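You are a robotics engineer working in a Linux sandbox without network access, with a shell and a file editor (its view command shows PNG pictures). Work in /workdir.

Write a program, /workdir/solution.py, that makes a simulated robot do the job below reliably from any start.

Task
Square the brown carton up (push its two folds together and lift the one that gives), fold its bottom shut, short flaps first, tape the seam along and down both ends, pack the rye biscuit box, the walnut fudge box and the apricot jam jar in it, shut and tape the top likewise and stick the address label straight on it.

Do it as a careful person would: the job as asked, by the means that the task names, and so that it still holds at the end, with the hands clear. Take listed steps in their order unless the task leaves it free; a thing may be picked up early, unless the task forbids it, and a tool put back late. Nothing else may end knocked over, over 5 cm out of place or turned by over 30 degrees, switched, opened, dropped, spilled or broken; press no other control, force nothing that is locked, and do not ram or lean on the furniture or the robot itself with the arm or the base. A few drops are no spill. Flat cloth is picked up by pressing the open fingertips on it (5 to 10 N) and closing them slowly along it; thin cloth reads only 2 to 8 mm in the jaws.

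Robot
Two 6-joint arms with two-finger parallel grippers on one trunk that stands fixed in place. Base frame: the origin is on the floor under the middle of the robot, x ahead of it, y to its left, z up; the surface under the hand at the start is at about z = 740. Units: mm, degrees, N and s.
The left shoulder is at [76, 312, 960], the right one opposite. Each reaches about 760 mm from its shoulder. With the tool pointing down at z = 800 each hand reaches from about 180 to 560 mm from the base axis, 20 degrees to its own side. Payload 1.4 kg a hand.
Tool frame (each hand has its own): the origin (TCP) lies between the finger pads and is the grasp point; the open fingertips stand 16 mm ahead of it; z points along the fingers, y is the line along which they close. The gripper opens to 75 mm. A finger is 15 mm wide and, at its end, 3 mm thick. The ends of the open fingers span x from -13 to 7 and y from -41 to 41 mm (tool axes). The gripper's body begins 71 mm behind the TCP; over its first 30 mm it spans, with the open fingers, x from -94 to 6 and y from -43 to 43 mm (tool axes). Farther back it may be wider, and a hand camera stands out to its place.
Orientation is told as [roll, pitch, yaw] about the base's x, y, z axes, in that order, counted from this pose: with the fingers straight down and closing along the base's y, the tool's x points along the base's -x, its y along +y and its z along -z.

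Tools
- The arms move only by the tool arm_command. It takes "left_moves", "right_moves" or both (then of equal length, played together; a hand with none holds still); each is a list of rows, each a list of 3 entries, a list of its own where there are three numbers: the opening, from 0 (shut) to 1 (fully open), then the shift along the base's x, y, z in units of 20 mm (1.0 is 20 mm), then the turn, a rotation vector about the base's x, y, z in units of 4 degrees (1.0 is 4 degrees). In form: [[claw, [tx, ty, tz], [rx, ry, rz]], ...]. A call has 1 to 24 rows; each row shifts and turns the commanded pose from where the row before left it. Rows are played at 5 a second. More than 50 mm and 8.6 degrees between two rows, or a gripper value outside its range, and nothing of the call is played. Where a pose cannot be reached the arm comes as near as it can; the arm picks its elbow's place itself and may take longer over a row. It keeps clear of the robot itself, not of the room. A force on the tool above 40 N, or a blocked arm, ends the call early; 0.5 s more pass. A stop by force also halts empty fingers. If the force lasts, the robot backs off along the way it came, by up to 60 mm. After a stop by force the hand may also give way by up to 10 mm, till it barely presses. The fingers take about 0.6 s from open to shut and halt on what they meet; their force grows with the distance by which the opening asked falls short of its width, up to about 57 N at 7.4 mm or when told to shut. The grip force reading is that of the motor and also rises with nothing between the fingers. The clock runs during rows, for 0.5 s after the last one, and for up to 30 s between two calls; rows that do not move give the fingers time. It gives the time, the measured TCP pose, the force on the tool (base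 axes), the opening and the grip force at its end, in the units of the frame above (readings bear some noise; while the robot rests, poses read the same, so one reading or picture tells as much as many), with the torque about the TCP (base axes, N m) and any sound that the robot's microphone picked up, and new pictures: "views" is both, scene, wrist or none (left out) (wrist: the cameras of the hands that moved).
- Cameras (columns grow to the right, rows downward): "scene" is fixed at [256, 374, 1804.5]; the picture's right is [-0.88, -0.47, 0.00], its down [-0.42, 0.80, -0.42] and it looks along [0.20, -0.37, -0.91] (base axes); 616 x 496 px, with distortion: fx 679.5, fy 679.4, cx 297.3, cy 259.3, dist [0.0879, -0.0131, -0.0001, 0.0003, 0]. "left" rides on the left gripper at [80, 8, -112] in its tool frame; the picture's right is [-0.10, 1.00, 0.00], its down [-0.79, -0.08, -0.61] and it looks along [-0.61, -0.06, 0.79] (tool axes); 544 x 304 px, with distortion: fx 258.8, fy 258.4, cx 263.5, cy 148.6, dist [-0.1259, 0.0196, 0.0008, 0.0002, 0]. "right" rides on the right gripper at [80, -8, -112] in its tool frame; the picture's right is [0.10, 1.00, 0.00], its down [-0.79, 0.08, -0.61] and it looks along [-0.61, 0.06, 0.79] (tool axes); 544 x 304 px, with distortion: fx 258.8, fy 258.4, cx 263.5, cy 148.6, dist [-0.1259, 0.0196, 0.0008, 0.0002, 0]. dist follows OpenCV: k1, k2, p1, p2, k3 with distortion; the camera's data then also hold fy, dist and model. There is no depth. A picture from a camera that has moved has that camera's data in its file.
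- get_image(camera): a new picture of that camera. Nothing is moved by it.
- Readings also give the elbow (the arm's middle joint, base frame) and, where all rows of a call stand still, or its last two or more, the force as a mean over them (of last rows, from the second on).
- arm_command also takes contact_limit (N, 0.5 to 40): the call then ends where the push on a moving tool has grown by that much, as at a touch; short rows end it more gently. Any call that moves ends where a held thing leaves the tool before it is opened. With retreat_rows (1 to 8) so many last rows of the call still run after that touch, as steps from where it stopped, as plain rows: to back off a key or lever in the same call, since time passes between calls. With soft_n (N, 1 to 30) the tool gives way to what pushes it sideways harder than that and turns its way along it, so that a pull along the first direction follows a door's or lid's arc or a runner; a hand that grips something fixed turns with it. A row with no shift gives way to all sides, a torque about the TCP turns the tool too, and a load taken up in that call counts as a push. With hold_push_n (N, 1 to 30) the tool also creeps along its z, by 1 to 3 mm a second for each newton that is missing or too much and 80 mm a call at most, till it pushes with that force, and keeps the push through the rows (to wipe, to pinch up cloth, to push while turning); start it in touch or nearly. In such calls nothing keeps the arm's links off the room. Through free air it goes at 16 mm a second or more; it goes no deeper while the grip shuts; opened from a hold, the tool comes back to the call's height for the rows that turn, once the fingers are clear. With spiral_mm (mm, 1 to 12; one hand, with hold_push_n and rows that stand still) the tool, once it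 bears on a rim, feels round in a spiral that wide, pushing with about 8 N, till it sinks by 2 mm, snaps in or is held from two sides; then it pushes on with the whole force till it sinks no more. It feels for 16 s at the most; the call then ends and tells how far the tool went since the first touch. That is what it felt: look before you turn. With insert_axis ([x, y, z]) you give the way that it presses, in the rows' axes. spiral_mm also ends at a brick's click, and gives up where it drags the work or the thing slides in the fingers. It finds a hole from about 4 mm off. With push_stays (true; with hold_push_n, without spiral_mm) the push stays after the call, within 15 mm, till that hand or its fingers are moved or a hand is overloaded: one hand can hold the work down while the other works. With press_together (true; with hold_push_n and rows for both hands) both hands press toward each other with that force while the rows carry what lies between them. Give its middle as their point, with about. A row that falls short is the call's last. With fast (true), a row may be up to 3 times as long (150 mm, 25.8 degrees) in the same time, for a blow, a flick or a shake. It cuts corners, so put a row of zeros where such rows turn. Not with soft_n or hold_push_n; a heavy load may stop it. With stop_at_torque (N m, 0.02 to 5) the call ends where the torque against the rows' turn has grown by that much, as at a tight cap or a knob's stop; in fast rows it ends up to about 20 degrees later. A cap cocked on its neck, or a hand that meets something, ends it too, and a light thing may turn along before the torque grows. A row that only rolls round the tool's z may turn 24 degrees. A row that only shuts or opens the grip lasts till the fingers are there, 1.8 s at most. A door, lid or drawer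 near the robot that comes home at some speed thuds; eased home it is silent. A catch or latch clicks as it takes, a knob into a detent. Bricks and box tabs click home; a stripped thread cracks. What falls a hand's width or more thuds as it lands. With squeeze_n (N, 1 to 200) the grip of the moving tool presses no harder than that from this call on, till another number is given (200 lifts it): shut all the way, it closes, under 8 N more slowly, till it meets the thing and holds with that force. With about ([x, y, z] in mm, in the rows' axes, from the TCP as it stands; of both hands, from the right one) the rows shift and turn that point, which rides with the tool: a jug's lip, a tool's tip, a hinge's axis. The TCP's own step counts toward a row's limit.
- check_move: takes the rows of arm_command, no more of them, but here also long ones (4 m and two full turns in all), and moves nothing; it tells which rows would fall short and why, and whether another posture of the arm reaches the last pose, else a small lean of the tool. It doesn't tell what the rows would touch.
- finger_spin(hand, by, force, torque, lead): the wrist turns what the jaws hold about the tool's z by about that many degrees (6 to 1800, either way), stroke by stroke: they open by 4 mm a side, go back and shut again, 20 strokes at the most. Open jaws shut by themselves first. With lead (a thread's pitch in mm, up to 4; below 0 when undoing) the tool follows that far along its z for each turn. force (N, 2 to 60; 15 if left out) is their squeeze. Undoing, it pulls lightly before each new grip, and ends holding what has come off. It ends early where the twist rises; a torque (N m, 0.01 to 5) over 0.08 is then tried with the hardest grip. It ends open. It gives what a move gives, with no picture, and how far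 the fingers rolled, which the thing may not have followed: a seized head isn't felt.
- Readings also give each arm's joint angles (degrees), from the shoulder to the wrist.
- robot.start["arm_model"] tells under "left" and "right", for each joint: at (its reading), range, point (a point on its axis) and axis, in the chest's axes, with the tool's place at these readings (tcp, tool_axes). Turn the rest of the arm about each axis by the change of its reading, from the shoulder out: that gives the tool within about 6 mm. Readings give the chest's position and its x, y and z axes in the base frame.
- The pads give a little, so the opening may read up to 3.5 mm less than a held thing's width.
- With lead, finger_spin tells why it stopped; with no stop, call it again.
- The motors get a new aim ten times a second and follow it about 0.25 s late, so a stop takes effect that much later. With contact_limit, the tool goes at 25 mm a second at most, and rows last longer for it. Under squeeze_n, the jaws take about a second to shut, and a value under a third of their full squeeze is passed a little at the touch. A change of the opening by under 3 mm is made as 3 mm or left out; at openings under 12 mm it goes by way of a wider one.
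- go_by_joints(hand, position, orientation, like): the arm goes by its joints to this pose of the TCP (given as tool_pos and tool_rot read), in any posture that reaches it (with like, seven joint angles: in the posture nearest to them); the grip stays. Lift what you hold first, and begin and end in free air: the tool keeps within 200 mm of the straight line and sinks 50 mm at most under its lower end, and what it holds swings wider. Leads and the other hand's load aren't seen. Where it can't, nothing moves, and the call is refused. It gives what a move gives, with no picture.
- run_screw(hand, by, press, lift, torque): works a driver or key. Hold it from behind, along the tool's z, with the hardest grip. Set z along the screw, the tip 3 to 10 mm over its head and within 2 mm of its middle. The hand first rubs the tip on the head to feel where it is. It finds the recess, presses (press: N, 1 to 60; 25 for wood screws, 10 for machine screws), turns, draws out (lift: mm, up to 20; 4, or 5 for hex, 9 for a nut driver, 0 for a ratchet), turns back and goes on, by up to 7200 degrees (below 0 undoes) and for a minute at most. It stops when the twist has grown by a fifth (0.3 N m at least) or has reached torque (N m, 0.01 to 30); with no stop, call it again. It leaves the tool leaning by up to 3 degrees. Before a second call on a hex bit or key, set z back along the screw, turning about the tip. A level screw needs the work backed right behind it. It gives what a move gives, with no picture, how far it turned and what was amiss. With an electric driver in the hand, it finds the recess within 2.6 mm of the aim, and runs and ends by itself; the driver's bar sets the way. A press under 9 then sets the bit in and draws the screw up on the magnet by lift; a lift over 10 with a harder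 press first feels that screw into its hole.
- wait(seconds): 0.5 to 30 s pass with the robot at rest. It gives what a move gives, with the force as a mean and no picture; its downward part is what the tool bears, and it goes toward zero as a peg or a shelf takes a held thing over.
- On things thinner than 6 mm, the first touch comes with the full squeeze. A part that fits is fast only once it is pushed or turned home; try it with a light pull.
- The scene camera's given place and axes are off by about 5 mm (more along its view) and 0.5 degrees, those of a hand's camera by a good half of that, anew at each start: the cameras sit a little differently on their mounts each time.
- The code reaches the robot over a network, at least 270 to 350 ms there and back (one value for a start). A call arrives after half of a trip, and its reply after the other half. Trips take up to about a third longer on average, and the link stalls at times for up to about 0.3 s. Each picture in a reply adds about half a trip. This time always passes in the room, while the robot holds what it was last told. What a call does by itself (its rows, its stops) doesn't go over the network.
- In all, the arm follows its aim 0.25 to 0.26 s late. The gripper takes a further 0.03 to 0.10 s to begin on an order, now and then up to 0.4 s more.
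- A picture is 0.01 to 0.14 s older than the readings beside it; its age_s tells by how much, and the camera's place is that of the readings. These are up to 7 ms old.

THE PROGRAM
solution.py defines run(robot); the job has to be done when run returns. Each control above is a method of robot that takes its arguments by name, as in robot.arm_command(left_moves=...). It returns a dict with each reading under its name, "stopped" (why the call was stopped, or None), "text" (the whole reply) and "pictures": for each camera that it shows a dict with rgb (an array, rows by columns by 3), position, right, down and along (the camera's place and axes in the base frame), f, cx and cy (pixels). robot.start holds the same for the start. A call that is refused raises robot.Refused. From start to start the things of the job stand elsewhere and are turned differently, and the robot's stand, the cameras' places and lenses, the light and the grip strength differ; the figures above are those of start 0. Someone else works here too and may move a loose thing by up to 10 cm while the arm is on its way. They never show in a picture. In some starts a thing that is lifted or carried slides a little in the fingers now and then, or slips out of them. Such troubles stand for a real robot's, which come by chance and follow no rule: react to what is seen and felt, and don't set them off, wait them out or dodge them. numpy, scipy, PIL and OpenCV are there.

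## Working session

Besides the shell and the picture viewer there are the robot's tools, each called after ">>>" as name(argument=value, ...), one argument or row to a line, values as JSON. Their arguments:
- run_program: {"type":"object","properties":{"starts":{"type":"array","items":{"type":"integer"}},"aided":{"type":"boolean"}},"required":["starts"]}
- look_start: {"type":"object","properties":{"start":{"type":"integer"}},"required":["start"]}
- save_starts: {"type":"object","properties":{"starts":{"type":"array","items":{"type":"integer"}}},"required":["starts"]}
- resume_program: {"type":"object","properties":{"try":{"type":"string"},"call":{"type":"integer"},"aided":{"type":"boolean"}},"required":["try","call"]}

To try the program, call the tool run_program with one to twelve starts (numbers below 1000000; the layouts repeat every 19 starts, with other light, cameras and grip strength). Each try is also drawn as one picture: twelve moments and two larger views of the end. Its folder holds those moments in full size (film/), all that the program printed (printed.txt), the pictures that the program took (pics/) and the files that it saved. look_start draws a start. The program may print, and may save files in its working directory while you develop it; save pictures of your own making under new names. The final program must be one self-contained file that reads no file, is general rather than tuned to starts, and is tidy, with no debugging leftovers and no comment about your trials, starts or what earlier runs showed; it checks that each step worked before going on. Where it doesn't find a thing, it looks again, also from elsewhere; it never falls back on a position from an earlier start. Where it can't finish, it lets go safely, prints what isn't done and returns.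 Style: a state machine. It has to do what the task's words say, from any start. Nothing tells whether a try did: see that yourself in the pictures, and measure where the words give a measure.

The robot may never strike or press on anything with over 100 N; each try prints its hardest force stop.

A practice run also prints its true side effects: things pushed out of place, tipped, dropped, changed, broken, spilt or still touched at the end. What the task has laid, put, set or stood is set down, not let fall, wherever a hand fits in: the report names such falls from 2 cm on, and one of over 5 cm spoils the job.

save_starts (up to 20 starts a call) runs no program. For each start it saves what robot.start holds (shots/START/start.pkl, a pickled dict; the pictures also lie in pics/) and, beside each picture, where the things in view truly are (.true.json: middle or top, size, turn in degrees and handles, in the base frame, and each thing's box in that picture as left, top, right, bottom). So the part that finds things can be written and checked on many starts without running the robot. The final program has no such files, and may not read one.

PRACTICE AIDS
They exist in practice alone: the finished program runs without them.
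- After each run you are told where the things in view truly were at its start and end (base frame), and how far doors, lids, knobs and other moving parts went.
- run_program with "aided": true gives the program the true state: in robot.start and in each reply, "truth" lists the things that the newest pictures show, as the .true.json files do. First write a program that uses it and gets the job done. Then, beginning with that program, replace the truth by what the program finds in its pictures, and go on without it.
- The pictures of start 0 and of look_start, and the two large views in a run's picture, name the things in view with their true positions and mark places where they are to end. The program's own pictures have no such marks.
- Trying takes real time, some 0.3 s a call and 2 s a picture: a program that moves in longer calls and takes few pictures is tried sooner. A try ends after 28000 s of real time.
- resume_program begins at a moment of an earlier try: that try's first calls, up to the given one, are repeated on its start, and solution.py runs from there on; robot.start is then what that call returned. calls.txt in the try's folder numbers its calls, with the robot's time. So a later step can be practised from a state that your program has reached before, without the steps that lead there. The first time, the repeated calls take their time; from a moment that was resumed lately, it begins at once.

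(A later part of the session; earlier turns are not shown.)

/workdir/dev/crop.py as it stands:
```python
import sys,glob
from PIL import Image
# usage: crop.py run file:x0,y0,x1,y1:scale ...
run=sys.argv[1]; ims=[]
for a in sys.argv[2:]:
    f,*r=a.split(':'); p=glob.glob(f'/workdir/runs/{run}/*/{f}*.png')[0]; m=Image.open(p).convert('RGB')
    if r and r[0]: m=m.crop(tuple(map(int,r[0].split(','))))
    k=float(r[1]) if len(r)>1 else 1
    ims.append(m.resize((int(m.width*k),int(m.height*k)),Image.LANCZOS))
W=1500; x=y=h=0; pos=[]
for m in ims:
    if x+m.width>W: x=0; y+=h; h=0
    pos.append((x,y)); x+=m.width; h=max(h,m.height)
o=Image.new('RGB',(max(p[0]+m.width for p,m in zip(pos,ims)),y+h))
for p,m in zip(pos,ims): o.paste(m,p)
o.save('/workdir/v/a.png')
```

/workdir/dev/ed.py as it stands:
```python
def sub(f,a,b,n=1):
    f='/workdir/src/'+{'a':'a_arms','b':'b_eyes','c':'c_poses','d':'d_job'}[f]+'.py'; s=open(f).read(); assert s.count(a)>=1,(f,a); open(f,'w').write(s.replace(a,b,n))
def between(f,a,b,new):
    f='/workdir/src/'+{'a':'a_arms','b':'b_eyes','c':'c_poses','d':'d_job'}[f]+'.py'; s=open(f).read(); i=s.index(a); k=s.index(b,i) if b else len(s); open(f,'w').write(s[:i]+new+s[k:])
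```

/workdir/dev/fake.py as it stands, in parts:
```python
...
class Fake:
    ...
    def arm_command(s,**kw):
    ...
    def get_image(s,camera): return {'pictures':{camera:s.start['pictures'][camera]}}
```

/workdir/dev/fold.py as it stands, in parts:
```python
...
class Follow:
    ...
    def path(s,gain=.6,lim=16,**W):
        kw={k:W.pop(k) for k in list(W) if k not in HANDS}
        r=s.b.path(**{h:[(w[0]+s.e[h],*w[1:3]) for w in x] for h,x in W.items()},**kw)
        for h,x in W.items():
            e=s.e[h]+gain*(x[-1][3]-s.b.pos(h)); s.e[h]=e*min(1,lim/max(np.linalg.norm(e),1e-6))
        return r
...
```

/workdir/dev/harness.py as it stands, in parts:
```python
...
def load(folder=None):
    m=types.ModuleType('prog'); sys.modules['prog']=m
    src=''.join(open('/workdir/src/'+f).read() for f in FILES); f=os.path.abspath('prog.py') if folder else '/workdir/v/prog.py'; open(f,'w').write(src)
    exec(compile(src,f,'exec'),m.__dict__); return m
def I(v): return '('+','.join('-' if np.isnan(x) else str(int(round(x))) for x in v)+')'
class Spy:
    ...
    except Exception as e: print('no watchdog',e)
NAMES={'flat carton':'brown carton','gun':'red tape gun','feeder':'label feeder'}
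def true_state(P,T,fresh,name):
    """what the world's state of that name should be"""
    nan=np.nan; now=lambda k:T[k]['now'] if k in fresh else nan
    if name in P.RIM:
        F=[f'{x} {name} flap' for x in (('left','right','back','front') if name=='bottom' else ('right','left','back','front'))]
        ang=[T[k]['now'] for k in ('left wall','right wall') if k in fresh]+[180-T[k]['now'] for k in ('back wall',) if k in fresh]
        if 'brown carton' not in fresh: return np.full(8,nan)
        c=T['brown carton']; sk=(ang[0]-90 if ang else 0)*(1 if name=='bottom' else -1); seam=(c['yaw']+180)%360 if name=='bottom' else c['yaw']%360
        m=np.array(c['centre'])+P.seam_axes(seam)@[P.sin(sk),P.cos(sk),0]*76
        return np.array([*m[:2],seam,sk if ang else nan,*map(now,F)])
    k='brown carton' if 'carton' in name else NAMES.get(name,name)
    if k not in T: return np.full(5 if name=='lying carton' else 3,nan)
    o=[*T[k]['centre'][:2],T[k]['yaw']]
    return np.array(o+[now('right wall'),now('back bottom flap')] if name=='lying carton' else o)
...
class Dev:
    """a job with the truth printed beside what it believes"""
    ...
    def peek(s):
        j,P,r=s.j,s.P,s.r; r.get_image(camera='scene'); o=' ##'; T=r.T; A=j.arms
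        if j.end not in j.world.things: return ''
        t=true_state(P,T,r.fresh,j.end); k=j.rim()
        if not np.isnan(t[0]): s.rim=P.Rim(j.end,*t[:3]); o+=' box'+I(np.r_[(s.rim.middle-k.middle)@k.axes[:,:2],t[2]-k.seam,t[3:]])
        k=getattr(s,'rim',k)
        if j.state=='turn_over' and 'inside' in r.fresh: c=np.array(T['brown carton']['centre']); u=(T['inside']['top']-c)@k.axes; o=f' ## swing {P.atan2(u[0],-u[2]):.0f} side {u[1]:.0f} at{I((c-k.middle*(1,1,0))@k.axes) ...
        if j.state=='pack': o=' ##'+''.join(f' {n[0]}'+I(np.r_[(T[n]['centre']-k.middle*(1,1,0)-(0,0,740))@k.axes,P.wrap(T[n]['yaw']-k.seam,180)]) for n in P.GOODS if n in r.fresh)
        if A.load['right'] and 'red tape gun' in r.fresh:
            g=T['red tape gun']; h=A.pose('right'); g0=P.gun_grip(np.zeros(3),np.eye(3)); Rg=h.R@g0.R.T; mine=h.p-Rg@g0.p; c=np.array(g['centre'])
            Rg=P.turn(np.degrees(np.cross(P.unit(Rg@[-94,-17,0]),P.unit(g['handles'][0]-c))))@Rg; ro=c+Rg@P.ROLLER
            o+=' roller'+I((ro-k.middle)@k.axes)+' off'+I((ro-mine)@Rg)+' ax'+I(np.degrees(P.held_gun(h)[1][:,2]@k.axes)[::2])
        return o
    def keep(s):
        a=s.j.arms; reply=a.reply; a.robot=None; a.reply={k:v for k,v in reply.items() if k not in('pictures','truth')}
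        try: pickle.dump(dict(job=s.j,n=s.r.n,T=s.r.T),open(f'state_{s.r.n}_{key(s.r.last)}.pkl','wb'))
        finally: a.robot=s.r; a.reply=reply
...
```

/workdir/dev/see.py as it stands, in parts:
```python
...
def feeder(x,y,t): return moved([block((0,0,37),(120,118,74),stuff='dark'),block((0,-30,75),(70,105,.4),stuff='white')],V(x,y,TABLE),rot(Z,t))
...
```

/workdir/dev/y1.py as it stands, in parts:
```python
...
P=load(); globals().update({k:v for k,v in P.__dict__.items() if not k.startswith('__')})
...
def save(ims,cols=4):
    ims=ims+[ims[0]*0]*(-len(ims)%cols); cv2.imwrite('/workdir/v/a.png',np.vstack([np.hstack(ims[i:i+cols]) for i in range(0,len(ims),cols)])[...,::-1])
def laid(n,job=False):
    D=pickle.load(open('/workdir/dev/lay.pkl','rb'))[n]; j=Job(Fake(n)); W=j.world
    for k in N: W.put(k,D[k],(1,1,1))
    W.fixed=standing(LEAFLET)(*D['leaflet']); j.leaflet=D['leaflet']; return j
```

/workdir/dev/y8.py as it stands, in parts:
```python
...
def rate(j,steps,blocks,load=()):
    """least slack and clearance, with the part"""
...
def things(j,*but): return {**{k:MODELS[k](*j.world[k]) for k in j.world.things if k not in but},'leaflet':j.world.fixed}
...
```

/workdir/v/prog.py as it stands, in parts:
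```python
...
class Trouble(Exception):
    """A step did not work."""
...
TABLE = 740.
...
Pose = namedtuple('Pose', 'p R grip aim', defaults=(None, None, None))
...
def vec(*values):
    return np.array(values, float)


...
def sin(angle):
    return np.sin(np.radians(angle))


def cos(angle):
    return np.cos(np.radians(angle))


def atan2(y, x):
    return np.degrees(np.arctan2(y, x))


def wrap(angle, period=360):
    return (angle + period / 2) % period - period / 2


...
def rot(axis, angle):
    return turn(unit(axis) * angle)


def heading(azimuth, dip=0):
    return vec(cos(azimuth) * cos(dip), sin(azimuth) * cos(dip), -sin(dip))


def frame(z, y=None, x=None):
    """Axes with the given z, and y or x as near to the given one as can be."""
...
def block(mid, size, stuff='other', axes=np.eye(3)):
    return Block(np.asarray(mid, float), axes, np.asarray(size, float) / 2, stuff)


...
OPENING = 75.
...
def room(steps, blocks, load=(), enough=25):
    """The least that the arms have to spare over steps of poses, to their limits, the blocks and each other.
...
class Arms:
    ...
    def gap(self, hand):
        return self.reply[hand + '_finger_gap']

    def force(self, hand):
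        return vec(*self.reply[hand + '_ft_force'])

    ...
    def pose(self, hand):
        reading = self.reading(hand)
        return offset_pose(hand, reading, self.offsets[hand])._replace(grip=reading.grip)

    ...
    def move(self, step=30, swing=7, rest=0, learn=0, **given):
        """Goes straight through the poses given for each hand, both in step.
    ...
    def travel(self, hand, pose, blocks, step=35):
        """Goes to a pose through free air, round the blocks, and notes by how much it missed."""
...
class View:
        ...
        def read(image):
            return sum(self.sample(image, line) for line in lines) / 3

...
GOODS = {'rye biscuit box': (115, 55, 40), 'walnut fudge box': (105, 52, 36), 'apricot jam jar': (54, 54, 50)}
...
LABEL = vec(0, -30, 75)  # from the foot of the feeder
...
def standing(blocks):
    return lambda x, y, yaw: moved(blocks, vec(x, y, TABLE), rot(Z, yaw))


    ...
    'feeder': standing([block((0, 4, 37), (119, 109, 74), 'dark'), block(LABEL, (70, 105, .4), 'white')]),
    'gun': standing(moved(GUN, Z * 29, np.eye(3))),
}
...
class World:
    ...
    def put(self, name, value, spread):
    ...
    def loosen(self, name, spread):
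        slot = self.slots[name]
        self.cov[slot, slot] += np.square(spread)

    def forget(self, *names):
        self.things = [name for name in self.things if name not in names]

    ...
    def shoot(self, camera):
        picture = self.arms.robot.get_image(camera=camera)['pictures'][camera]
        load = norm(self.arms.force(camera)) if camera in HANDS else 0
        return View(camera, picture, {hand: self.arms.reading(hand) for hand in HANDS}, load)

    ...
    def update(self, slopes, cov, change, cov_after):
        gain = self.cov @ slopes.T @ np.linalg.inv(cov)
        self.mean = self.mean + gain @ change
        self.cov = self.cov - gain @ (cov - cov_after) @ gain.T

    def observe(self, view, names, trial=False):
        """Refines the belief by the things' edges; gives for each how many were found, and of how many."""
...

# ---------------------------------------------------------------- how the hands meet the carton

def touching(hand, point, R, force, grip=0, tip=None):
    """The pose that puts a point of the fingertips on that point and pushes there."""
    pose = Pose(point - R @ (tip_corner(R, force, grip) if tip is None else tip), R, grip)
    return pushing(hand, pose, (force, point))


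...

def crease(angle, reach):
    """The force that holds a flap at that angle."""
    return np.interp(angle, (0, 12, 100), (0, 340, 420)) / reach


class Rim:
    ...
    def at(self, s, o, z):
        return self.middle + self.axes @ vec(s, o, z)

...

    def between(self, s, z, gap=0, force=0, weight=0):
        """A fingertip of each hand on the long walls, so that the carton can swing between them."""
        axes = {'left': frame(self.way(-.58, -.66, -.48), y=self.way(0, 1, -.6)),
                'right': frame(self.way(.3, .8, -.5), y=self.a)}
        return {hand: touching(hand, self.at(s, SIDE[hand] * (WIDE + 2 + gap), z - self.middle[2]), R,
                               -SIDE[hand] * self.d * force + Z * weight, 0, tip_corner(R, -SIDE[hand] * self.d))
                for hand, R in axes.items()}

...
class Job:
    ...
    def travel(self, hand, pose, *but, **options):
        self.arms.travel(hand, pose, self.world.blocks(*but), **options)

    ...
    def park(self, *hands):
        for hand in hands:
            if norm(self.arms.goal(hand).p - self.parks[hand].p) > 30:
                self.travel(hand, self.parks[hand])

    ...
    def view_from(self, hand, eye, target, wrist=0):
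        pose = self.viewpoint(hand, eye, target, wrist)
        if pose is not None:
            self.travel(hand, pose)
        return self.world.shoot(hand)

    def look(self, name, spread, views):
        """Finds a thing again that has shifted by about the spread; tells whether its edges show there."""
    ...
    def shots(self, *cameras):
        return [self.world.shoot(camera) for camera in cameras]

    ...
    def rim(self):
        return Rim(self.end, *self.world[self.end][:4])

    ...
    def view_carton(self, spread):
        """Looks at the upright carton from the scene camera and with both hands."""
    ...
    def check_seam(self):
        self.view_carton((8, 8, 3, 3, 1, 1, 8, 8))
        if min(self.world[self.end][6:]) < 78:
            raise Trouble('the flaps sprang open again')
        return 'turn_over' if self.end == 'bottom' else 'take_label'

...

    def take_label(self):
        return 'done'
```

```bash
cd /workdir; cat > solution.py <<'E'
import sys; sys.path.insert(0,'/workdir/dev')
from harness import *
def run(robot):
    D=Dev(robot); j=D.j; P=D.P; arms=j.arms; rim=j.rim(); globals().update({k:v for k,v in vars(P).items() if k[0]!='_' and k not in('I','load')}); W=j.world
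    def pin(point,az,pitch,grip=0,skew=20):
        R=frame(heading(az,pitch),x=heading(az-90))@rot(Y,-skew); return Pose(point-R@vec(-3,0,16),R,grip)
    def see(tag):
        for c in ('scene','right','left'): D.r.get_image(camera=c)
        print(tag,D.r.n,I(arms.pose('right').p),I(arms.force('right')),arms.gap('right'),{k:v for k,v in D.r.T.items() if 'label' in k and 'feeder' not in k})
    x,y,yaw=W['feeder']; mid=vec(x,y,815)+rot(Z,yaw)@vec(0,-40,0)
    print(j.look('feeder',(8,8,4),[j.view_from('right',mid+rot(Z,yaw)@vec(40,-90,190),mid),W.shoot('scene')]))
    x,y,yaw=W['feeder']; az=yaw+90; at=vec(x,y,815.5)+rot(Z,yaw)@vec(0,-68,0); pitch=40
    j.travel('right',pin(at-heading(az,pitch)*50,az,pitch,.55),'feeder')
    print(j.look('feeder',(3,3,1.5),j.shots('right')))
    x,y,yaw=W['feeder']; az=yaw+90; at=vec(x,y,815.5)+rot(Z,yaw)@vec(0,-68,0)
    j.view_from('left',at+vec(-120,230,150),at)
    arms.move(right=pin(at-heading(az,pitch)*22,az,pitch,.55),step=10,learn=.9)
    arms.move(right=pin(at,az,pitch,.55),step=6,learn=.8); see('at')
    arms.move(right=[pin(at,az,pitch,g) for g in (.4,.2,0,0,0)],squeeze_n=200); see('shut')
    for up,fw in ((20,0),(50,10),(85,10),(130,0)):
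        arms.move(right=pin(at+Z*up+heading(az)*fw,az,pitch),step=6); see('up%d'%up)
    j.state='lay_label'; D.keep(); print('==',D.r.n)
E
```

```text
(no output)
```

>>> resume_program(
  try="124_start7",
  call=547,
  aided=true,
)

```text
start 7: the program crashed; ended at 1108 s after 13 calls; force stops 1, the hardest at 41 N; side effects: parcel label is still touched; picture: runs/125_start7/film.png
truly, at the start (base frame, mm): brown carton middle [359.0, 25.0, 742.0], turned -90.0 degrees; rye biscuit box middle [400.0, 240.0, 760.0], turned -90.0 degrees; brown carton inside top [312.0, 25.0, 818.0], turned -90.0 degrees; walnut fudge box middle [305.0, 212.0, 758.0], turned -80.0 degrees; apricot jam jar middle [495.0, 230.0, 765.0], turned -90.0 degrees; address label middle [485.0, -320.0, 815.0], turned -90.0 degrees; brown carton back wall middle [359.0, -125.0, 751.0], turned to 178.0 degrees (shut 90.0, open 0.0); brown carton back bottom flap middle [268.0, -125.0, 751.0], turned to 0.0 degrees (shut 90.0, open 0.0); brown carton back top flap middle [451.0, -125.0, 751.0], turned to 0.0 degrees (shut 90.0, open 0.0); brown carton front bottom flap middle [268.0, 25.0, 742.0], turned to 0.0 degrees (shut 90.0, open 0.0); brown carton left wall middle [359.0, 50.0, 748.0], turned to 2.0 degrees (shut 90.0, open 0.0); brown carton left bottom flap middle [272.0, 50.0, 748.0], turned to 0.0 degrees (shut 90.0, open 0.0); brown carton left top flap middle [447.0, 50.0, 748.0], turned to 0.0 degrees (shut 90.0, open 0.0); brown carton front top flap middle [451.0, 25.0, 742.0], turned to 0.0 degrees (shut 90.0, open 0.0); label feeder middle [515.0, -320.0, 777.0], turned -90.0 degrees; red tape gun middle [386.0, -455.0, 769.0], turned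 0.0 degrees
truly, at the end (base frame, mm): brown carton middle [445.0, -34.0, 795.0], turned 155.0 degrees; address label middle [497.0, -318.0, 826.0], turned -87.0 degrees; label feeder middle [515.0, -320.0, 777.0], turned -90.0 degrees; red tape gun middle [366.0, -466.0, 769.0], turned 38.0 degrees; brown carton front top flap middle [461.0, 0.0, 848.0], turned to 90.3 degrees (shut 90.0, open 0.0); brown carton right top flap middle [423.0, 60.0, 844.0], turned to 90.0 degrees (shut 90.0, open 0.0); brown carton back top flap middle [500.0, 67.0, 848.0], turned to 90.3 degrees (shut 90.0, open 0.0); brown carton right wall middle [389.0, 77.0, 795.0], turned to 92.3 degrees (shut 90.0, open 0.0); brown carton left wall middle [573.0, -10.0, 795.0], turned to 92.3 degrees (shut 90.0, open 0.0); brown carton back wall middle [517.0, 102.0, 795.0], turned to 87.7 degrees (shut 90.0, open 0.0); parcel leaflet middle [705.0, -70.0, 873.0], turned -90.0 degrees
truly, parts that move: brown carton back wall turns from 90 (shut) to 0 (open) degrees: 178 at the start, 87.6 to 178 on the way, 87.7 at the end; brown carton back bottom flap turns from 90 (shut) to 0 (open) degrees: 0 at the start, 0 to 0 on the way, 0 at the end; brown carton back top flap turns from 90 (shut) to 0 (open) degrees: 0 at the start, -8.9 to 90.5 on the way, 90.3 at the end; brown carton front bottom flap turns from 90 (shut) to 0 (open) degrees: 0 at the start, 0 to 90.1 on the way, 90 at the end; brown carton left wall turns from 90 (shut) to 0 (open) degrees: 2 at the start, 2 to 92.4 on the way, 92.3 at the end; brown carton left bottom flap turns from 90 (shut) to 0 (open) degrees: 0 at the start, 0 to 89.7 on the way, 89.7 at the end; brown carton left top flap turns from 90 (shut) to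 0 (open) degrees: 0 at the start, 0 to 98.6 on the way, 90 at the end; brown carton front top flap turns from 90 (shut) to 0 (open) degrees: 0 at the start, -11.4 to 90.4 on the way, 90.3 at the end
 [550] look feeder ok true(515,-320,-90) err(-5,2,0) r130/162 s73/89
True
 [552] look feeder ok true(515,-320,-90) err(-1,2,0) r73/114
True
at 559 (435,-326,825) (-2,0,1) 41.0 {'address label': {'name': 'address label', 'centre': [485.0, -320.0, 815.0], 'size': [70.0, 105.0, 0.0], 'yaw': -90.0, 'tilt': 0, 'foot_top_z': [814.0, 816.0]}}
   [560] ['stopped in row 4 (right hand): the force on the tool passed its limit at 41 N (the readings are from after the']
Traceback (most recent call last):
  File "solution.py", line 19, in run
    arms.move(right=[pin(at,az,pitch,g) for g in (.4,.2,0,0,0)],squeeze_n=200); see('shut')
    ~~~~~~~~~^^^^^^^^^^^^^^^^^^^^^^^^^^^^^^^^^^^^^^^^^^^^^^^^^^^^^^^^^^^^^^^^^
  File "/workdir/runs/125_start7/prog.py", line 372, in move
    touched = self.play({hand: track + track[-1:] * rest for hand, track in tracks.items()}, **given)
  File "/workdir/dev/harness.py", line 76, in played
    try: return play(a,tracks,**k)
                ~~~~^^^^^^^^^^^^^^
  File "/workdir/runs/125_start7/prog.py", line 346, in play
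    raise Blocked(str(stopped))
prog.Blocked: stopped in row 4 (right hand): the force on the tool passed its limit at 41 N (the readings are from after the stop); the commanded pose is now the measured one
```

```bash
cd /workdir; cat runs/125_start7/log.txt; ls runs/125_start7/pics | grep png | tail -8; python dev/crop.py 125_start7 $(ls runs/125_start7/pics | grep png | tail -6 | sed 's/.png/::0.9/' | tr '\n' ' ')
```

```text
548 done t1091 |r (-149,-339,48) e(2,0,1) F(5,-2,-1) g75 
551 done t1097 |r (-84,-362,6) e(2,-3,-2) F(-1,0,0) g41 
553 done t1101 |l (5,-191,92) e(5,2,-1) F(5,2,-1) g75 
555 done t1103 |r (-107,-347,-8) e(3,-1,-1) F(2,-1,2) g41 
556 done t1105 |r (-123,-341,-23) e(3,-1,-1) F(1,-1,1) g41 
560 done t1108 |r (-134,-339,-10) e(0,0,0) F(-5,3,-2) g0 
608_scene.png
610_right.png
611_scene.png
613_right.png
615_left.png
618_scene.png
619_right.png
620_left.png
```

View /workdir/v/a.png

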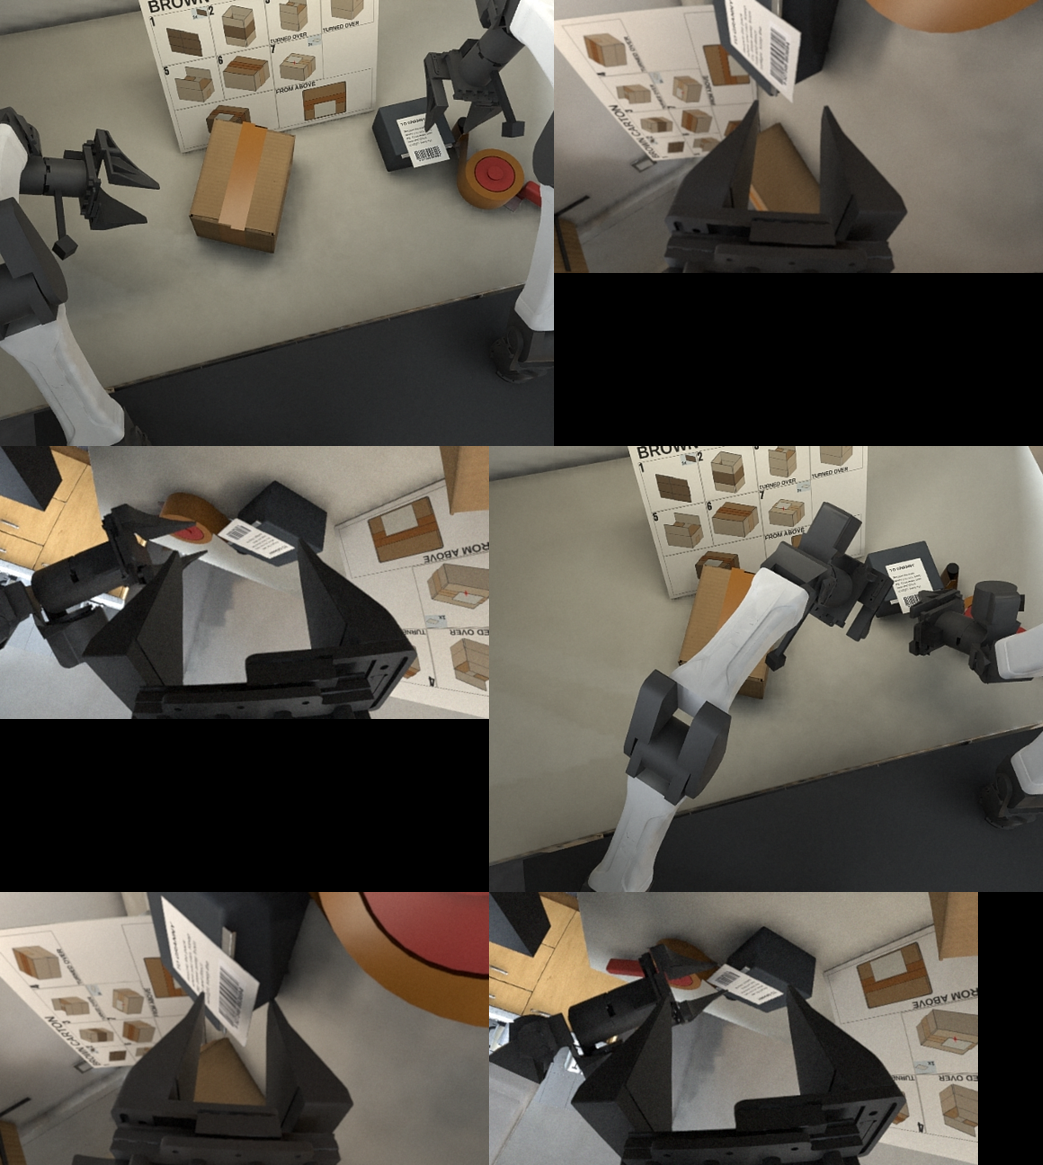

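```bash
cd /workdir; cat > solution.py <<'E'
import sys; sys.path.insert(0,'/workdir/dev')
from harness import *
def run(robot):
    r=Spy(robot)
    def see(tag):
        for c in ('scene','right','left'): r.get_image(camera=c)
        print(tag,r.n,r.last['right_tool_pos'],r.last['right_tool_rot'],r.last['right_ft_force'],r.last['right_finger_gap'],r.T['address label'])
    see('a')
    r.arm_command(right_moves=[[0,[0,0,.25],[0,0,0]]]*8); see('b')
    r.arm_command(right_moves=[[0,[0,0,.5],[0,0,0]]]*6); see('c')
E
```

```text
(no output)
```

>>> resume_program(
  try="125_start7",
  call=560,
  aided=true,
)

```text
start 7: the program ran to its end; ended at 1118 s after 11 calls; force stops 1, the hardest at 41 N; side effects: parcel label is still touched; picture: runs/126_start7/film.png
truly, at the start (base frame, mm): brown carton middle [359.0, 25.0, 742.0], turned -90.0 degrees; rye biscuit box middle [400.0, 240.0, 760.0], turned -90.0 degrees; brown carton inside top [312.0, 25.0, 818.0], turned -90.0 degrees; walnut fudge box middle [305.0, 212.0, 758.0], turned -80.0 degrees; apricot jam jar middle [495.0, 230.0, 765.0], turned -90.0 degrees; address label middle [485.0, -320.0, 815.0], turned -90.0 degrees; brown carton back wall middle [359.0, -125.0, 751.0], turned to 178.0 degrees (shut 90.0, open 0.0); brown carton back bottom flap middle [268.0, -125.0, 751.0], turned to 0.0 degrees (shut 90.0, open 0.0); brown carton back top flap middle [451.0, -125.0, 751.0], turned to 0.0 degrees (shut 90.0, open 0.0); brown carton front bottom flap middle [268.0, 25.0, 742.0], turned to 0.0 degrees (shut 90.0, open 0.0); brown carton left wall middle [359.0, 50.0, 748.0], turned to 2.0 degrees (shut 90.0, open 0.0); brown carton left bottom flap middle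 [272.0, 50.0, 748.0], turned to 0.0 degrees (shut 90.0, open 0.0); brown carton left top flap middle [447.0, 50.0, 748.0], turned to 0.0 degrees (shut 90.0, open 0.0); brown carton front top flap middle [451.0, 25.0, 742.0], turned to 0.0 degrees (shut 90.0, open 0.0); label feeder middle [515.0, -320.0, 777.0], turned -90.0 degrees; red tape gun middle [386.0, -455.0, 769.0], turned 0.0 degrees
truly, at the end (base frame, mm): brown carton middle [445.0, -34.0, 795.0], turned 155.0 degrees; address label middle [477.0, -316.0, 889.0], turned -87.0 degrees; label feeder middle [515.0, -320.0, 777.0], turned -90.0 degrees; brown carton front top flap middle [461.0, 0.0, 848.0], turned to 90.3 degrees (shut 90.0, open 0.0); red tape gun middle [366.0, -466.0, 769.0], turned 38.0 degrees; brown carton right top flap middle [423.0, 60.0, 844.0], turned to 90.0 degrees (shut 90.0, open 0.0); brown carton back top flap middle [500.0, 67.0, 848.0], turned to 90.3 degrees (shut 90.0, open 0.0); brown carton right wall middle [389.0, 77.0, 795.0], turned to 92.3 degrees (shut 90.0, open 0.0); brown carton left wall middle [573.0, -10.0, 795.0], turned to 92.3 degrees (shut 90.0, open 0.0); brown carton back wall middle [517.0, 102.0, 795.0], turned to 87.7 degrees (shut 90.0, open 0.0); parcel leaflet middle [705.0, -70.0, 873.0], turned -90.0 degrees
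truly, parts that move: brown carton back wall turns from 90 (shut) to 0 (open) degrees: 178 at the start, 87.7 to 178 on the way, 87.7 at the end; brown carton back bottom flap turns from 90 (shut) to 0 (open) degrees: 0 at the start, 0 to 0 on the way, 0 at the end; brown carton back top flap turns from 90 (shut) to 0 (open) degrees: 0 at the start, 0 to 90.3 on the way, 90.3 at the end; brown carton front bottom flap turns from 90 (shut) to 0 (open) degrees: 0 at the start, 0 to 0 on the way, 0 at the end; brown carton left wall turns from 90 (shut) to 0 (open) degrees: 2 at the start, 2 to 92.3 on the way, 92.3 at the end; brown carton left bottom flap turns from 90 (shut) to 0 (open) degrees: 0 at the start, 0 to 0 on the way, 0 at the end; brown carton left top flap turns from 90 (shut) to 0 (open) degrees: 0 at the start, 0 to 90 on the way, 90 at the end; brown carton front top flap turns from 90 (shut) to 0 (open) degrees: 0 at the start, 0 to 90.3 on the way, 90.3 at the end
a 3 [445.6, -331.9, 840.9] [-56.6, -10.5, 107.6] [5.9, 0.0, -0.9] 0.2 {'name': 'address label', 'centre': [497.0, -318.0, 826.0], 'size': [70.0, 105.0, 0.0], 'yaw': -87.0, 'tilt': 1, 'foot_top_z': [815.0, 836.0]}
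b 7 [438.8, -328.8, 871.9] [-54.6, -12.0, 107.4] [0.1, -0.3, 0.7] 0.3 {'name': 'address label', 'centre': [486.0, -317.0, 841.0], 'size': [70.0, 105.0, 0.0], 'yaw': -88.0, 'tilt': 29, 'foot_top_z': [815.0, 867.0]}
c 11 [438.3, -328.3, 931.9] [-54.7, -12.0, 107.4] [-0.8, 0.0, -1.5] 0.3 {'name': 'address label', 'centre': [477.0, -316.0, 889.0], 'size': [70.0, 105.0, 0.0], 'yaw': -87.0, 'tilt': 48, 'foot_top_z': [851.0, 927.0]}
```

```bash
cd /workdir; ls runs/126_start7/pics | grep png | tail -9; python - <<'E'
import glob
from PIL import Image
fs=sorted(glob.glob('/workdir/runs/126_start7/pics/*.png'))[-9:]
o=Image.new('RGB',(1500,3*304))
for i,f in enumerate(fs):
    m=Image.open(f).convert('RGB')
    if 'scene' in f: m=m.crop((400,80,600,232)).resize((400,304))
    o.paste(m,([0,400,950][i%3],304*(i//3)))
o.save('/workdir/v/a.png')
E
```

```text
624_scene.png
625_right.png
626_left.png
628_scene.png
629_right.png
630_left.png
632_scene.png
633_right.png
634_left.png
```

View /workdir/v/a.png

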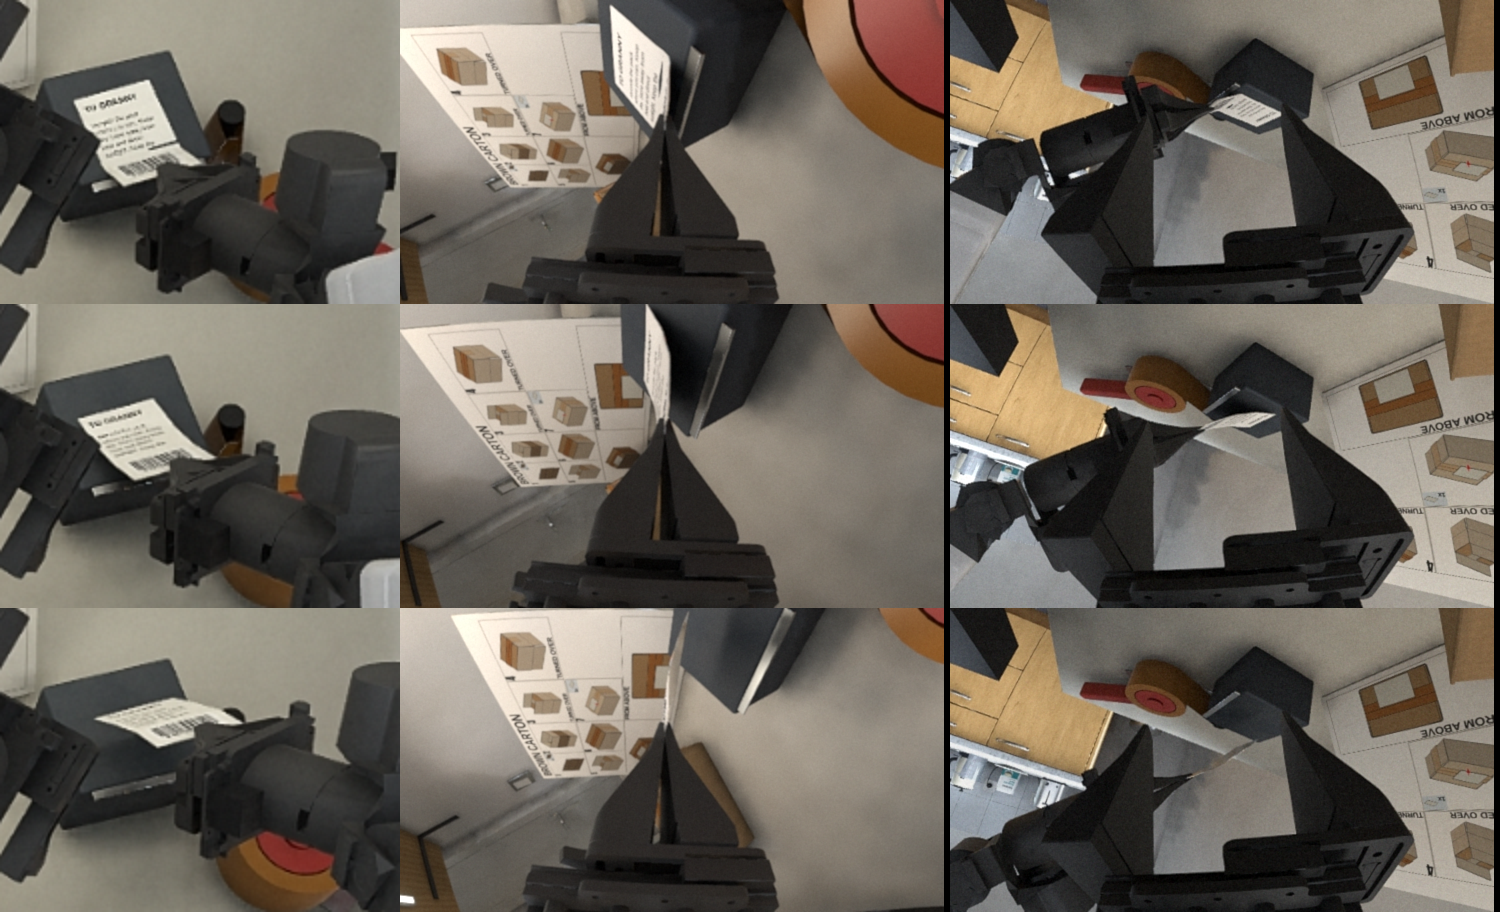

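```bash
cd /workdir/dev; cat > e.py <<'E'
from ed import *
sub('b',"""    'gun': standing(""","""    'label': lambda x, y, z, azimuth, dip: [block(vec(x, y, z) - heading(azimuth, dip) * 52.5, (70, .4, 105), 'white',
                                                  frame(heading(azimuth, dip), x=heading(azimuth - 90)))],
    'gun': standing(""")
sub('c','''def crease(angle, reach):''','''def label_pinch(point, azimuth, dip, gap=0):
    """The tip of the right hand's lower finger at that point, under a label that runs along the azimuth."""
    R = frame(heading(azimuth, dip), x=heading(azimuth - 90)) @ rot(Y, -20)
    return Pose(point - R @ vec(-3, gap / 2, 16), R, gap / OPENING)


def peeling(x, y, yaw, dip):
    """The lower finger gets under the end that juts out of the feeder and lifts it; the upper one shuts on it."""
    bar, azimuth = vec(x, y, TABLE) + rot(Z, yaw) @ (LABEL - Y * 29.5), yaw + 90
    return [label_pinch(bar - heading(azimuth) * out + Z * up, azimuth, dip, gap) for out, up, gap in (
        (55, 5, 40), (32, -14, 40), (10, -22, 40), (9, -6, 28), (8, 4, 16), (6, 9, 0), (0, 50, 0), (0, 110, 0))]


def crease(angle, reach):''')
sub('c','''    def between(self''','''    def smoothing(self, s, gap=0, force=0, aside=0):
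        """The left hand's fingertips on the label."""
        return touching('left', self.at(s, LABEL_ASIDE + aside, 2 + gap), frame(self.way(-.6, -.8, -1), x=self.a),
                        self.way(.3, 0, -1) * (force + .01))

    def between(self''')
sub('c',"def touching(","LABEL_ASIDE = -38  # from the seam to the middle of the label\n\n\ndef touching(")
sub('c','''

# ---------------------------------------------------------------- how the hands meet the carton
''','''

# ---------------------------------------------------------------- how the hands meet the things
''')
sub('d',"'turn_over' if self.end == 'bottom' else 'take_label'","'turn_over' if self.end == 'bottom' else 'return_gun'")
between('d',"    def take_label",None,'''    # ------------------------------------------------------------ labelling

    def take_label(self):
        """Pinches the label's free end and peels it off the feeder."""
        arms, world = self.arms, self.world
        self.park('left')
        middle = vec(*world['feeder'][:2], TABLE + 75)
        if not self.look('feeder', (8, 8, 4), [self.view_from('right', middle + (-130, -40, 190), middle), world.shoot('scene')]):
            raise Trouble('the label is not to be seen')
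        blocks = world.blocks('feeder')
        dip = max(range(25, 56, 5), key=lambda dip: room(
            [{'right': pose} for pose in peeling(*world['feeder'], dip)], blocks, enough=10) - dip / 8)
        self.travel('right', peeling(*world['feeder'], dip)[0])
        self.look('feeder', (3, 3, 1), self.shots('right'))
        way = peeling(*world['feeder'], dip)
        arms.move(right=way[1], step=8, learn=.9)
        arms.move(right=way[2], step=6, learn=.7)
        arms.move(right=way[3:6], step=4, rest=3, squeeze_n=200)
        arms.move(right=way[6:], step=8)
        arms.load['right'] = [(-3 + 35 * side, 0, 100 - 15 * side, 14) for side in (-1, 0, 1)]
        return 'lay_label'

    def lay_label(self):
        """Lines the label up over the right flap, lays it down from its far end on, and lets go of it."""
        arms, world, rim = self.arms, self.world, self.rim()
        azimuth, dip, free = rim.seam - 180, 25, 92
        tips = rim.at(-52, LABEL_ASIDE, 16) - heading(azimuth, dip + 9) * free
        self.travel('right', label_pinch(tips + Z * 15, azimuth, dip))
        self.view_from('left', rim.at(-20, 110, 220), rim.at(0, LABEL_ASIDE, 20))
        for _ in range(2):
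            arms.move(right=label_pinch(tips, azimuth, dip), step=8, learn=.9)
            hand = arms.pose('right')
            held = hand.p + hand.R @ vec(-3, 0, 16)
            world.put('label', (*(held + heading(azimuth, dip + 9) * free), azimuth, dip + 9), 1)
            world.loosen('top', (3, 3, 1.5, 1, 1, 1, 1, 1))
            views = self.shots('scene', 'left')
            for view in views:
                world.observe(view, ['top'])
            if not self.look('label', (6, 6, 6, 4, 5), views):
                world.forget('label')
                raise Trouble('the label is not in the fingers')
            rim, (*end, pointing, _) = self.rim(), world['label']
            swing = wrap(rim.seam - 180 - pointing)
            span = rot(Z, swing) @ (held - end)
            azimuth, tips = azimuth + swing, rim.at(-52, LABEL_ASIDE, 16) + span
        world.forget('label')
        arms.load['right'] = ()
        free, slope = np.hypot(span @ rim.a, span[2]), atan2(span[2], span @ rim.a)
        arms.move(right=label_pinch(tips, azimuth, dip), learn=.7)
        arms.move(right=[label_pinch(rim.at(free * cos(t) - 52, LABEL_ASIDE + span @ rim.d, 2 + free * sin(t)), azimuth, dip)
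                         for t in np.linspace(slope, 7, 6)], step=4)
        self.travel('left', rim.smoothing(-40, 40))
        arms.move(left=rim.smoothing(-40, 10), step=10, learn=.8)
        arms.move(left=[rim.smoothing(-40, 0, 7), rim.smoothing(5, 0, 7)], step=5)
        tips = rim.at(free - 53, LABEL_ASIDE + span @ rim.d, 2 + free * sin(7))
        arms.move(right=label_pinch(tips, azimuth, dip, 14), rest=2)
        arms.move(right=[label_pinch(tips + rim.way(*by), azimuth, dip, 14) for by in ((30, 0, 0), (90, -40, 40))], step=6)
        return 'smooth_label'

    def smooth_label(self):
        arms, world, rim = self.arms, self.world, self.rim()
        arms.move(left=[rim.smoothing(60, 0, 7), rim.smoothing(60, 20)], step=6)
        for aside in (-20, 20):
            arms.move(left=[rim.smoothing(-45, 20, 0, aside), rim.smoothing(-45, 6, 0, aside)], step=15, learn=.7)
            arms.move(left=[rim.smoothing(*step, aside) for step in ((-45, 0, 7), (58, 0, 7), (58, 20, 0))], step=8)
        arms.move(left=rim.smoothing(40, 80), step=15)
        self.view_carton((4, 4, 2, 1, 1, 1, 1, 1))
        return 'done'
''')
E
python e.py; cat > t1.py <<'E'
from y8 import *
tops=pickle.load(open('/workdir/v/tops.pkl','rb'))
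for n in range(19):
    j=laid(n); W=j.world; W.forget('flat carton')
    pl=tops[n][0]; W.forget(*GOODS); W.put('top',(*pl,0,90,90,90,90),1); j.end='top'; B=things(j,'feeder'); k=j.rim(); blocks=W.blocks('feeder')
    dip=max(range(25,56,5),key=lambda dip:room([{'right':p} for p in peeling(*W['feeder'],dip)],blocks,enough=10)-dip/8)
    print(n,dip,rate(j,[{'right':p} for p in peeling(*W['feeder'],dip)],B),rate(j,[{'left':k.smoothing(s,0,7),'right':label_pinch(k.at(40,-38,13),k.seam-180,25,g)} for s in (-45,5) for g in (0,14)]+[{'left':k.smoothing(s,0,7,a)} for s in (-45,60) for a in(-20,20)],things(j,'top')))
E
timeout 200 python t1.py | tr -d "'"; cd ..; cat > solution.py <<'E'
import sys; sys.path.insert(0,'/workdir/dev')
from harness import *
def run(robot):
    D=Dev(robot,spy=('take_label','lay_label','smooth_label')); D.j.state='take_label'; D.run(most=16)
E
python - <<'E'
s=open('/workdir/dev/harness.py').read()
s=s.replace("        if A.load['right'] and 'red tape gun' in r.fresh:","""        if 'label' in j.state and 'address label' in r.fresh: L=T['address label']; o+=' label'+I(np.r_[(L['centre']-k.middle)@k.axes,P.wrap(L['yaw']+90-k.seam,180),L['tilt'],np.array(L['foot_top_z'])-848])
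        elif A.load['right'] and 'red tape gun' in r.fresh:""")
s=s.replace("    k='brown carton' if 'carton' in name else","""    if name=='label':
        if 'address label' not in fresh: return np.full(5,nan)
        L=T['address label']; az=L['yaw']+90; return np.r_[L['centre']+P.heading(az,L['tilt'])*52.5,az,L['tilt']]
    k='brown carton' if 'carton' in name else""")
open('/workdir/dev/harness.py','w').write(s)
E
```

```text
0 25 [(12, 0, r, 6), (41, 2, r, cam, gun)] [(27, 0, r, 5), (-16, 2, l, cam, arm)]
1 50 [(5, 0, r, 3), (32, 0, r, body, body)] [(22, 0, r, 5), (-16, 2, l, cam, arm)]
2 25 [(16, 1, r, 4), (41, 2, r, cam, gun)] [(27, 0, r, 5), (-16, 2, l, cam, arm)]
3 35 [(7, 0, r, 3), (42, 0, r, upper, body)] [(27, 0, r, 5), (-16, 2, l, cam, arm)]
4 30 [(6, 0, r, 3), (17, 1, r, wrist, body)] [(25, 0, r, 5), (-16, 2, l, cam, arm)]
5 40 [(5, 0, r, 3), (42, 0, r, upper, body)] [(23, 0, r, 5), (-16, 2, l, cam, arm)]
6 25 [(20, 1, r, 4), (10, 4, r, fing, top)] [(26, 0, r, 5), (-16, 2, l, cam, arm)]
7 30 [(7, 0, r, 3), (41, 1, r, wrist, body)] [(27, 0, r, 5), (-16, 2, l, cam, arm)]
8 45 [(7, 0, r, 3), (42, 0, r, upper, body)] [(24, 0, r, 5), (-16, 2, l, cam, arm)]
9 25 [(25, 1, r, 4), (3, 2, r, fing, top)] [(26, 0, r, 5), (-16, 2, l, cam, arm)]
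10 25 [(19, 0, r, 6), (41, 2, r, cam, gun)] [(27, 0, r, 5), (-16, 2, l, cam, arm)]
11 30 [(6, 0, r, 3), (36, 1, r, wrist, body)] [(27, 0, r, 5), (-16, 2, l, cam, arm)]
12 25 [(35, 2, r, 4), (15, 2, r, fing, top)] [(27, 0, r, 5), (-16, 2, l, cam, arm)]
13 30 [(6, 0, r, 3), (38, 1, r, wrist, body)] [(26, 0, r, 5), (-16, 2, l, cam, arm)]
14 50 [(6, 0, r, 3), (40, 0, r, body, body)] [(25, 0, r, 5), (-16, 2, l, cam, arm)]
15 25 [(14, 1, r, 4), (42, 0, r, upper, body)] [(27, 0, r, 5), (-16, 2, l, cam, arm)]
16 30 [(5, 0, r, 3), (20, 1, r, wrist, body)] [(27, 0, r, 5), (-16, 2, l, cam, arm)]
17 25 [(7, 1, r, 4), (15, 1, r, wrist, body)] [(27, 0, r, 5), (-16, 2, l, cam, arm)]
18 30 [(9, 0, r, 3), (21, 1, r, wrist, body)] [(25, 0, r, 5), (-16, 2, l, cam, arm)]
```

>>> resume_program(
  try="124_start7",
  call=547,
  aided=true,
)

```text
start 7: the program ran to its end; ended at 1199 s after 65 calls; force stops 0; side effects: none; picture: runs/127_start7/film.png
truly, at the start (base frame, mm): brown carton middle [359.0, 25.0, 742.0], turned -90.0 degrees; rye biscuit box middle [400.0, 240.0, 760.0], turned -90.0 degrees; brown carton inside top [312.0, 25.0, 818.0], turned -90.0 degrees; walnut fudge box middle [305.0, 212.0, 758.0], turned -80.0 degrees; apricot jam jar middle [495.0, 230.0, 765.0], turned -90.0 degrees; address label middle [485.0, -320.0, 815.0], turned -90.0 degrees; brown carton back wall middle [359.0, -125.0, 751.0], turned to 178.0 degrees (shut 90.0, open 0.0); brown carton back bottom flap middle [268.0, -125.0, 751.0], turned to 0.0 degrees (shut 90.0, open 0.0); brown carton back top flap middle [451.0, -125.0, 751.0], turned to 0.0 degrees (shut 90.0, open 0.0); brown carton front bottom flap middle [268.0, 25.0, 742.0], turned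 to 0.0 degrees (shut 90.0, open 0.0); brown carton left wall middle [359.0, 50.0, 748.0], turned to 2.0 degrees (shut 90.0, open 0.0); brown carton left bottom flap middle [272.0, 50.0, 748.0], turned to 0.0 degrees (shut 90.0, open 0.0); brown carton left top flap middle [447.0, 50.0, 748.0], turned to 0.0 degrees (shut 90.0, open 0.0); brown carton front top flap middle [451.0, 25.0, 742.0], turned to 0.0 degrees (shut 90.0, open 0.0); label feeder middle [515.0, -320.0, 777.0], turned -90.0 degrees; red tape gun middle [386.0, -455.0, 769.0], turned 0.0 degrees
truly, at the end (base frame, mm): brown carton middle [276.0, 49.0, 795.0], turned 145.0 degrees; address label middle [280.0, 84.0, 850.0], turned -124.0 degrees; brown carton back top flap middle [347.0, 140.0, 848.0], turned to 90.0 degrees (shut 90.0, open 0.0); brown carton back wall middle [369.0, 172.0, 795.0], turned to 87.7 degrees (shut 90.0, open 0.0); brown carton left top flap middle [376.0, 75.0, 844.0], turned to 89.9 degrees (shut 90.0, open 0.0); brown carton right top flap middle [269.0, 145.0, 844.0], turned to 89.9 degrees (shut 90.0, open 0.0); brown carton front top flap middle [298.0, 80.0, 848.0], turned to 90.2 degrees (shut 90.0, open 0.0); brown carton left wall middle [406.0, 52.0, 795.0], turned to 92.3 degrees (shut 90.0, open 0.0); brown carton right wall middle [239.0, 168.0, 795.0], turned to 92.3 degrees (shut 90.0, open 0.0); label feeder middle [515.0, -320.0, 777.0], turned -90.0 degrees; parcel leaflet middle [705.0, -70.0, 873.0], turned -90.0 degrees; red tape gun middle [366.0, -466.0, 769.0], turned 38.0 degrees
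truly, parts that move: brown carton back wall turns from 90 (shut) to 0 (open) degrees: 178 at the start, 87.7 to 178 on the way, 87.7 at the end; brown carton back bottom flap turns from 90 (shut) to 0 (open) degrees: 0 at the start, 0 to 0 on the way, 0 at the end; brown carton back top flap turns from 90 (shut) to 0 (open) degrees: 0 at the start, 0 to 90.3 on the way, 90 at the end; brown carton front bottom flap turns from 90 (shut) to 0 (open) degrees: 0 at the start, 0 to 0 on the way, 0 at the end; brown carton left wall turns from 90 (shut) to 0 (open) degrees: 2 at the start, 2 to 92.3 on the way, 92.3 at the end; brown carton left bottom flap turns from 90 (shut) to 0 (open) degrees: 0 at the start, 0 to 0 on the way, 0 at the end; brown carton left top flap turns from 90 (shut) to 0 (open) degrees: 0 at the start, 0 to 90 on the way, 89.9 at the end; brown carton front top flap turns from 90 (shut) to 0 (open) degrees: 0 at the start, 0 to 90.3 on the way, 90.2 at the end
 [553] look feeder ok true(515,-320,-90) err(-3,2,0) r121/156 s79/95
 [556] look feeder ok true(515,-320,-90) err(-1,3,0) r76/118
== 564 lay_label top (19s)
 [573] look label ok true(499,-23,863,-25,36) err(-6,2,3,0,1) s42/42 l19/51
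 [577] look label ok true(509,-25,862,-26,35) err(-5,1,1,1,3) s40/40 l23/47
== 591 smooth_label top (61s)
 [611] look top NO true(322,109,145,-2,90,90,90,90) err(151,-76,10,0,0,0,-10,-3) s11/214 r8/201 l5/211
TROUBLE smooth_label Trouble('the carton is not to be seen') self.state = getattr(self, self.state)()
 [612]  true(322,109,145,-2,90,90,90,90) l(126,122,102)F(2,-1,0) r(-46,-147,94)F(5,-1,0)
```

```bash
cd /workdir; cat runs/127_start7/log.txt | sed 's/,-2,90,90,90,90//' | cut -c1-200
```

```text
548 take_labe t1091 |l (398,352,104) e(5,2,-3) F(1,0,-1) g75  ## box(-8,2,1) label(-154,-318,-33,25,0,-34,-32)
550 take_labe t1094 |r (-166,-337,57) e(1,-1,-2) F(-3,1,1) g75  ## box(-8,2,1) label(-154,-318,-33,25,0,-34,-32)
554 take_labe t1103 |r (-86,-361,-4) e(1,-2,-1) F(-1,-1,3) g40  ## box(-8,2,1) label(-154,-318,-33,25,0,-34,-32)
557 take_labe t1106 |r (-108,-345,-23) e(3,-1,-1) F(1,-2,2) g40  ## box(-8,2,1) label(-154,-318,-33,25,0,-34,-32)
559 take_labe t1108 |r (-131,-337,-28) e(2,-1,2) F(1,0,3) g40  ## box(-8,2,1) label(-154,-318,-33,25,0,-34,-32)
561 take_labe t1112 |r (-127,-339,-15) e(-2,0,3) F(-1,0,1) g0  ## box(-8,2,1) label(-155,-318,-23,25,5,-33,-13)
563 take_labe t1116 |r (-130,-338,82) e(2,-2,-1) F(1,0,-2) g0  ## box(-8,2,1) label(-149,-321,50,25,40,18,83)
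565 lay_label t1120 |r (38,-47,88) e(2,-1,0) F(0,-4,0) g0  ## box(-8,2,1) label(2,-43,60,0,36,31,88)
567 lay_label t1125 |l (34,68,94) e(5,4,-3) F(2,-1,1) g75  ## box(-8,2,1) label(1,-43,60,0,36,31,88)
570 lay_label t1127 |r (38,-47,75) e(2,-1,1) F(0,-2,2) g0  ## box(-8,2,1) label(1,-43,46,0,36,17,75)
574 lay_label t1130 |r (30,-43,73) e(3,-2,1) F(2,-2,2) g0  ## box(-7,2,0) label(-8,-40,44,-1,35,16,73)
578 lay_label t1133 |r (31,-42,74) e(2,-1,1) F(0,-2,0) g0  ## box(-7,3,0) label(-8,-39,45,-1,35,16,73)
580 lay_label t1138 |r (46,-41,18) e(1,0,1) F(0,0,1) g0  ## box(-7,3,0) label(-2,-39,10,-1,1,1,19)
582 lay_label t1144 |l (-33,-27,54) e(6,2,-3) F(2,-1,-1) g0  ## box(-7,3,0) label(-2,-39,9,-1,1,2,17)
584 lay_label t1146 |l (-39,-29,31) e(6,2,1) F(-3,0,2) g0  ## box(-7,3,0) label(-2,-39,9,-1,1,2,17)
586 lay_label t1150 |l (-19,-21,23) e(-33,5,21) F(-19,3,13) g0  ## box(3,3,0) label(-2,-38,11,1,3,1,20)
588 lay_label t1152 |r (52,-44,20) e(10,-3,-4) F(14,-2,-2) g11  ## box(4,2,0) label(0,-37,9,4,10,1,18)
590 lay_label t1158 |r (134,-80,63) e(3,1,-1) F(0,2,-1) g14  ## box(6,0,0) label(19,-44,3,1,3,2,5)
592 smooth_la t1162 |l (60,-28,33) e(5,4,-4) F(0,0,-3) g0  ## box(24,-1,-2) label(20,-44,2,1,0,2,3)
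594 smooth_la t1166 |l (-44,-50,24) e(6,2,1) F(-1,0,1) g0  ## box(24,-1,-2) label(20,-44,2,1,0,2,3)
596 smooth_la t1172 |l (58,-49,34) e(5,3,-3) F(0,0,-2) g0  ## box(76,4,-10) label(20,-44,2,1,0,2,3)
598 smooth_la t1175 |l (-45,-9,23) e(6,3,0) F(0,-1,2) g0  ## box(76,4,-10) label(20,-44,2,1,0,2,3)
600 smooth_la t1181 |l (59,-9,35) e(7,3,-3) F(-1,1,-1) g0  ## box(169,5,-10) label(20,-45,2,1,0,2,3)
602 smooth_la t1183 |l (40,-29,96) e(6,3,-2) F(1,0,-1) g0  ## box(169,5,-10) label(20,-45,2,1,0,2,3)
605 smooth_la t1192 |r (-46,-147,94) e(2,-2,0) F(7,-2,0) g75  ## box(169,5,-10) label(20,-45,2,1,0,2,3)
608 smooth_la t1196 |l (126,122,102) e(6,3,-1) F(2,-1,0) g75  ## box(169,5,-10) label(20,-45,2,1,0,2,3)
```

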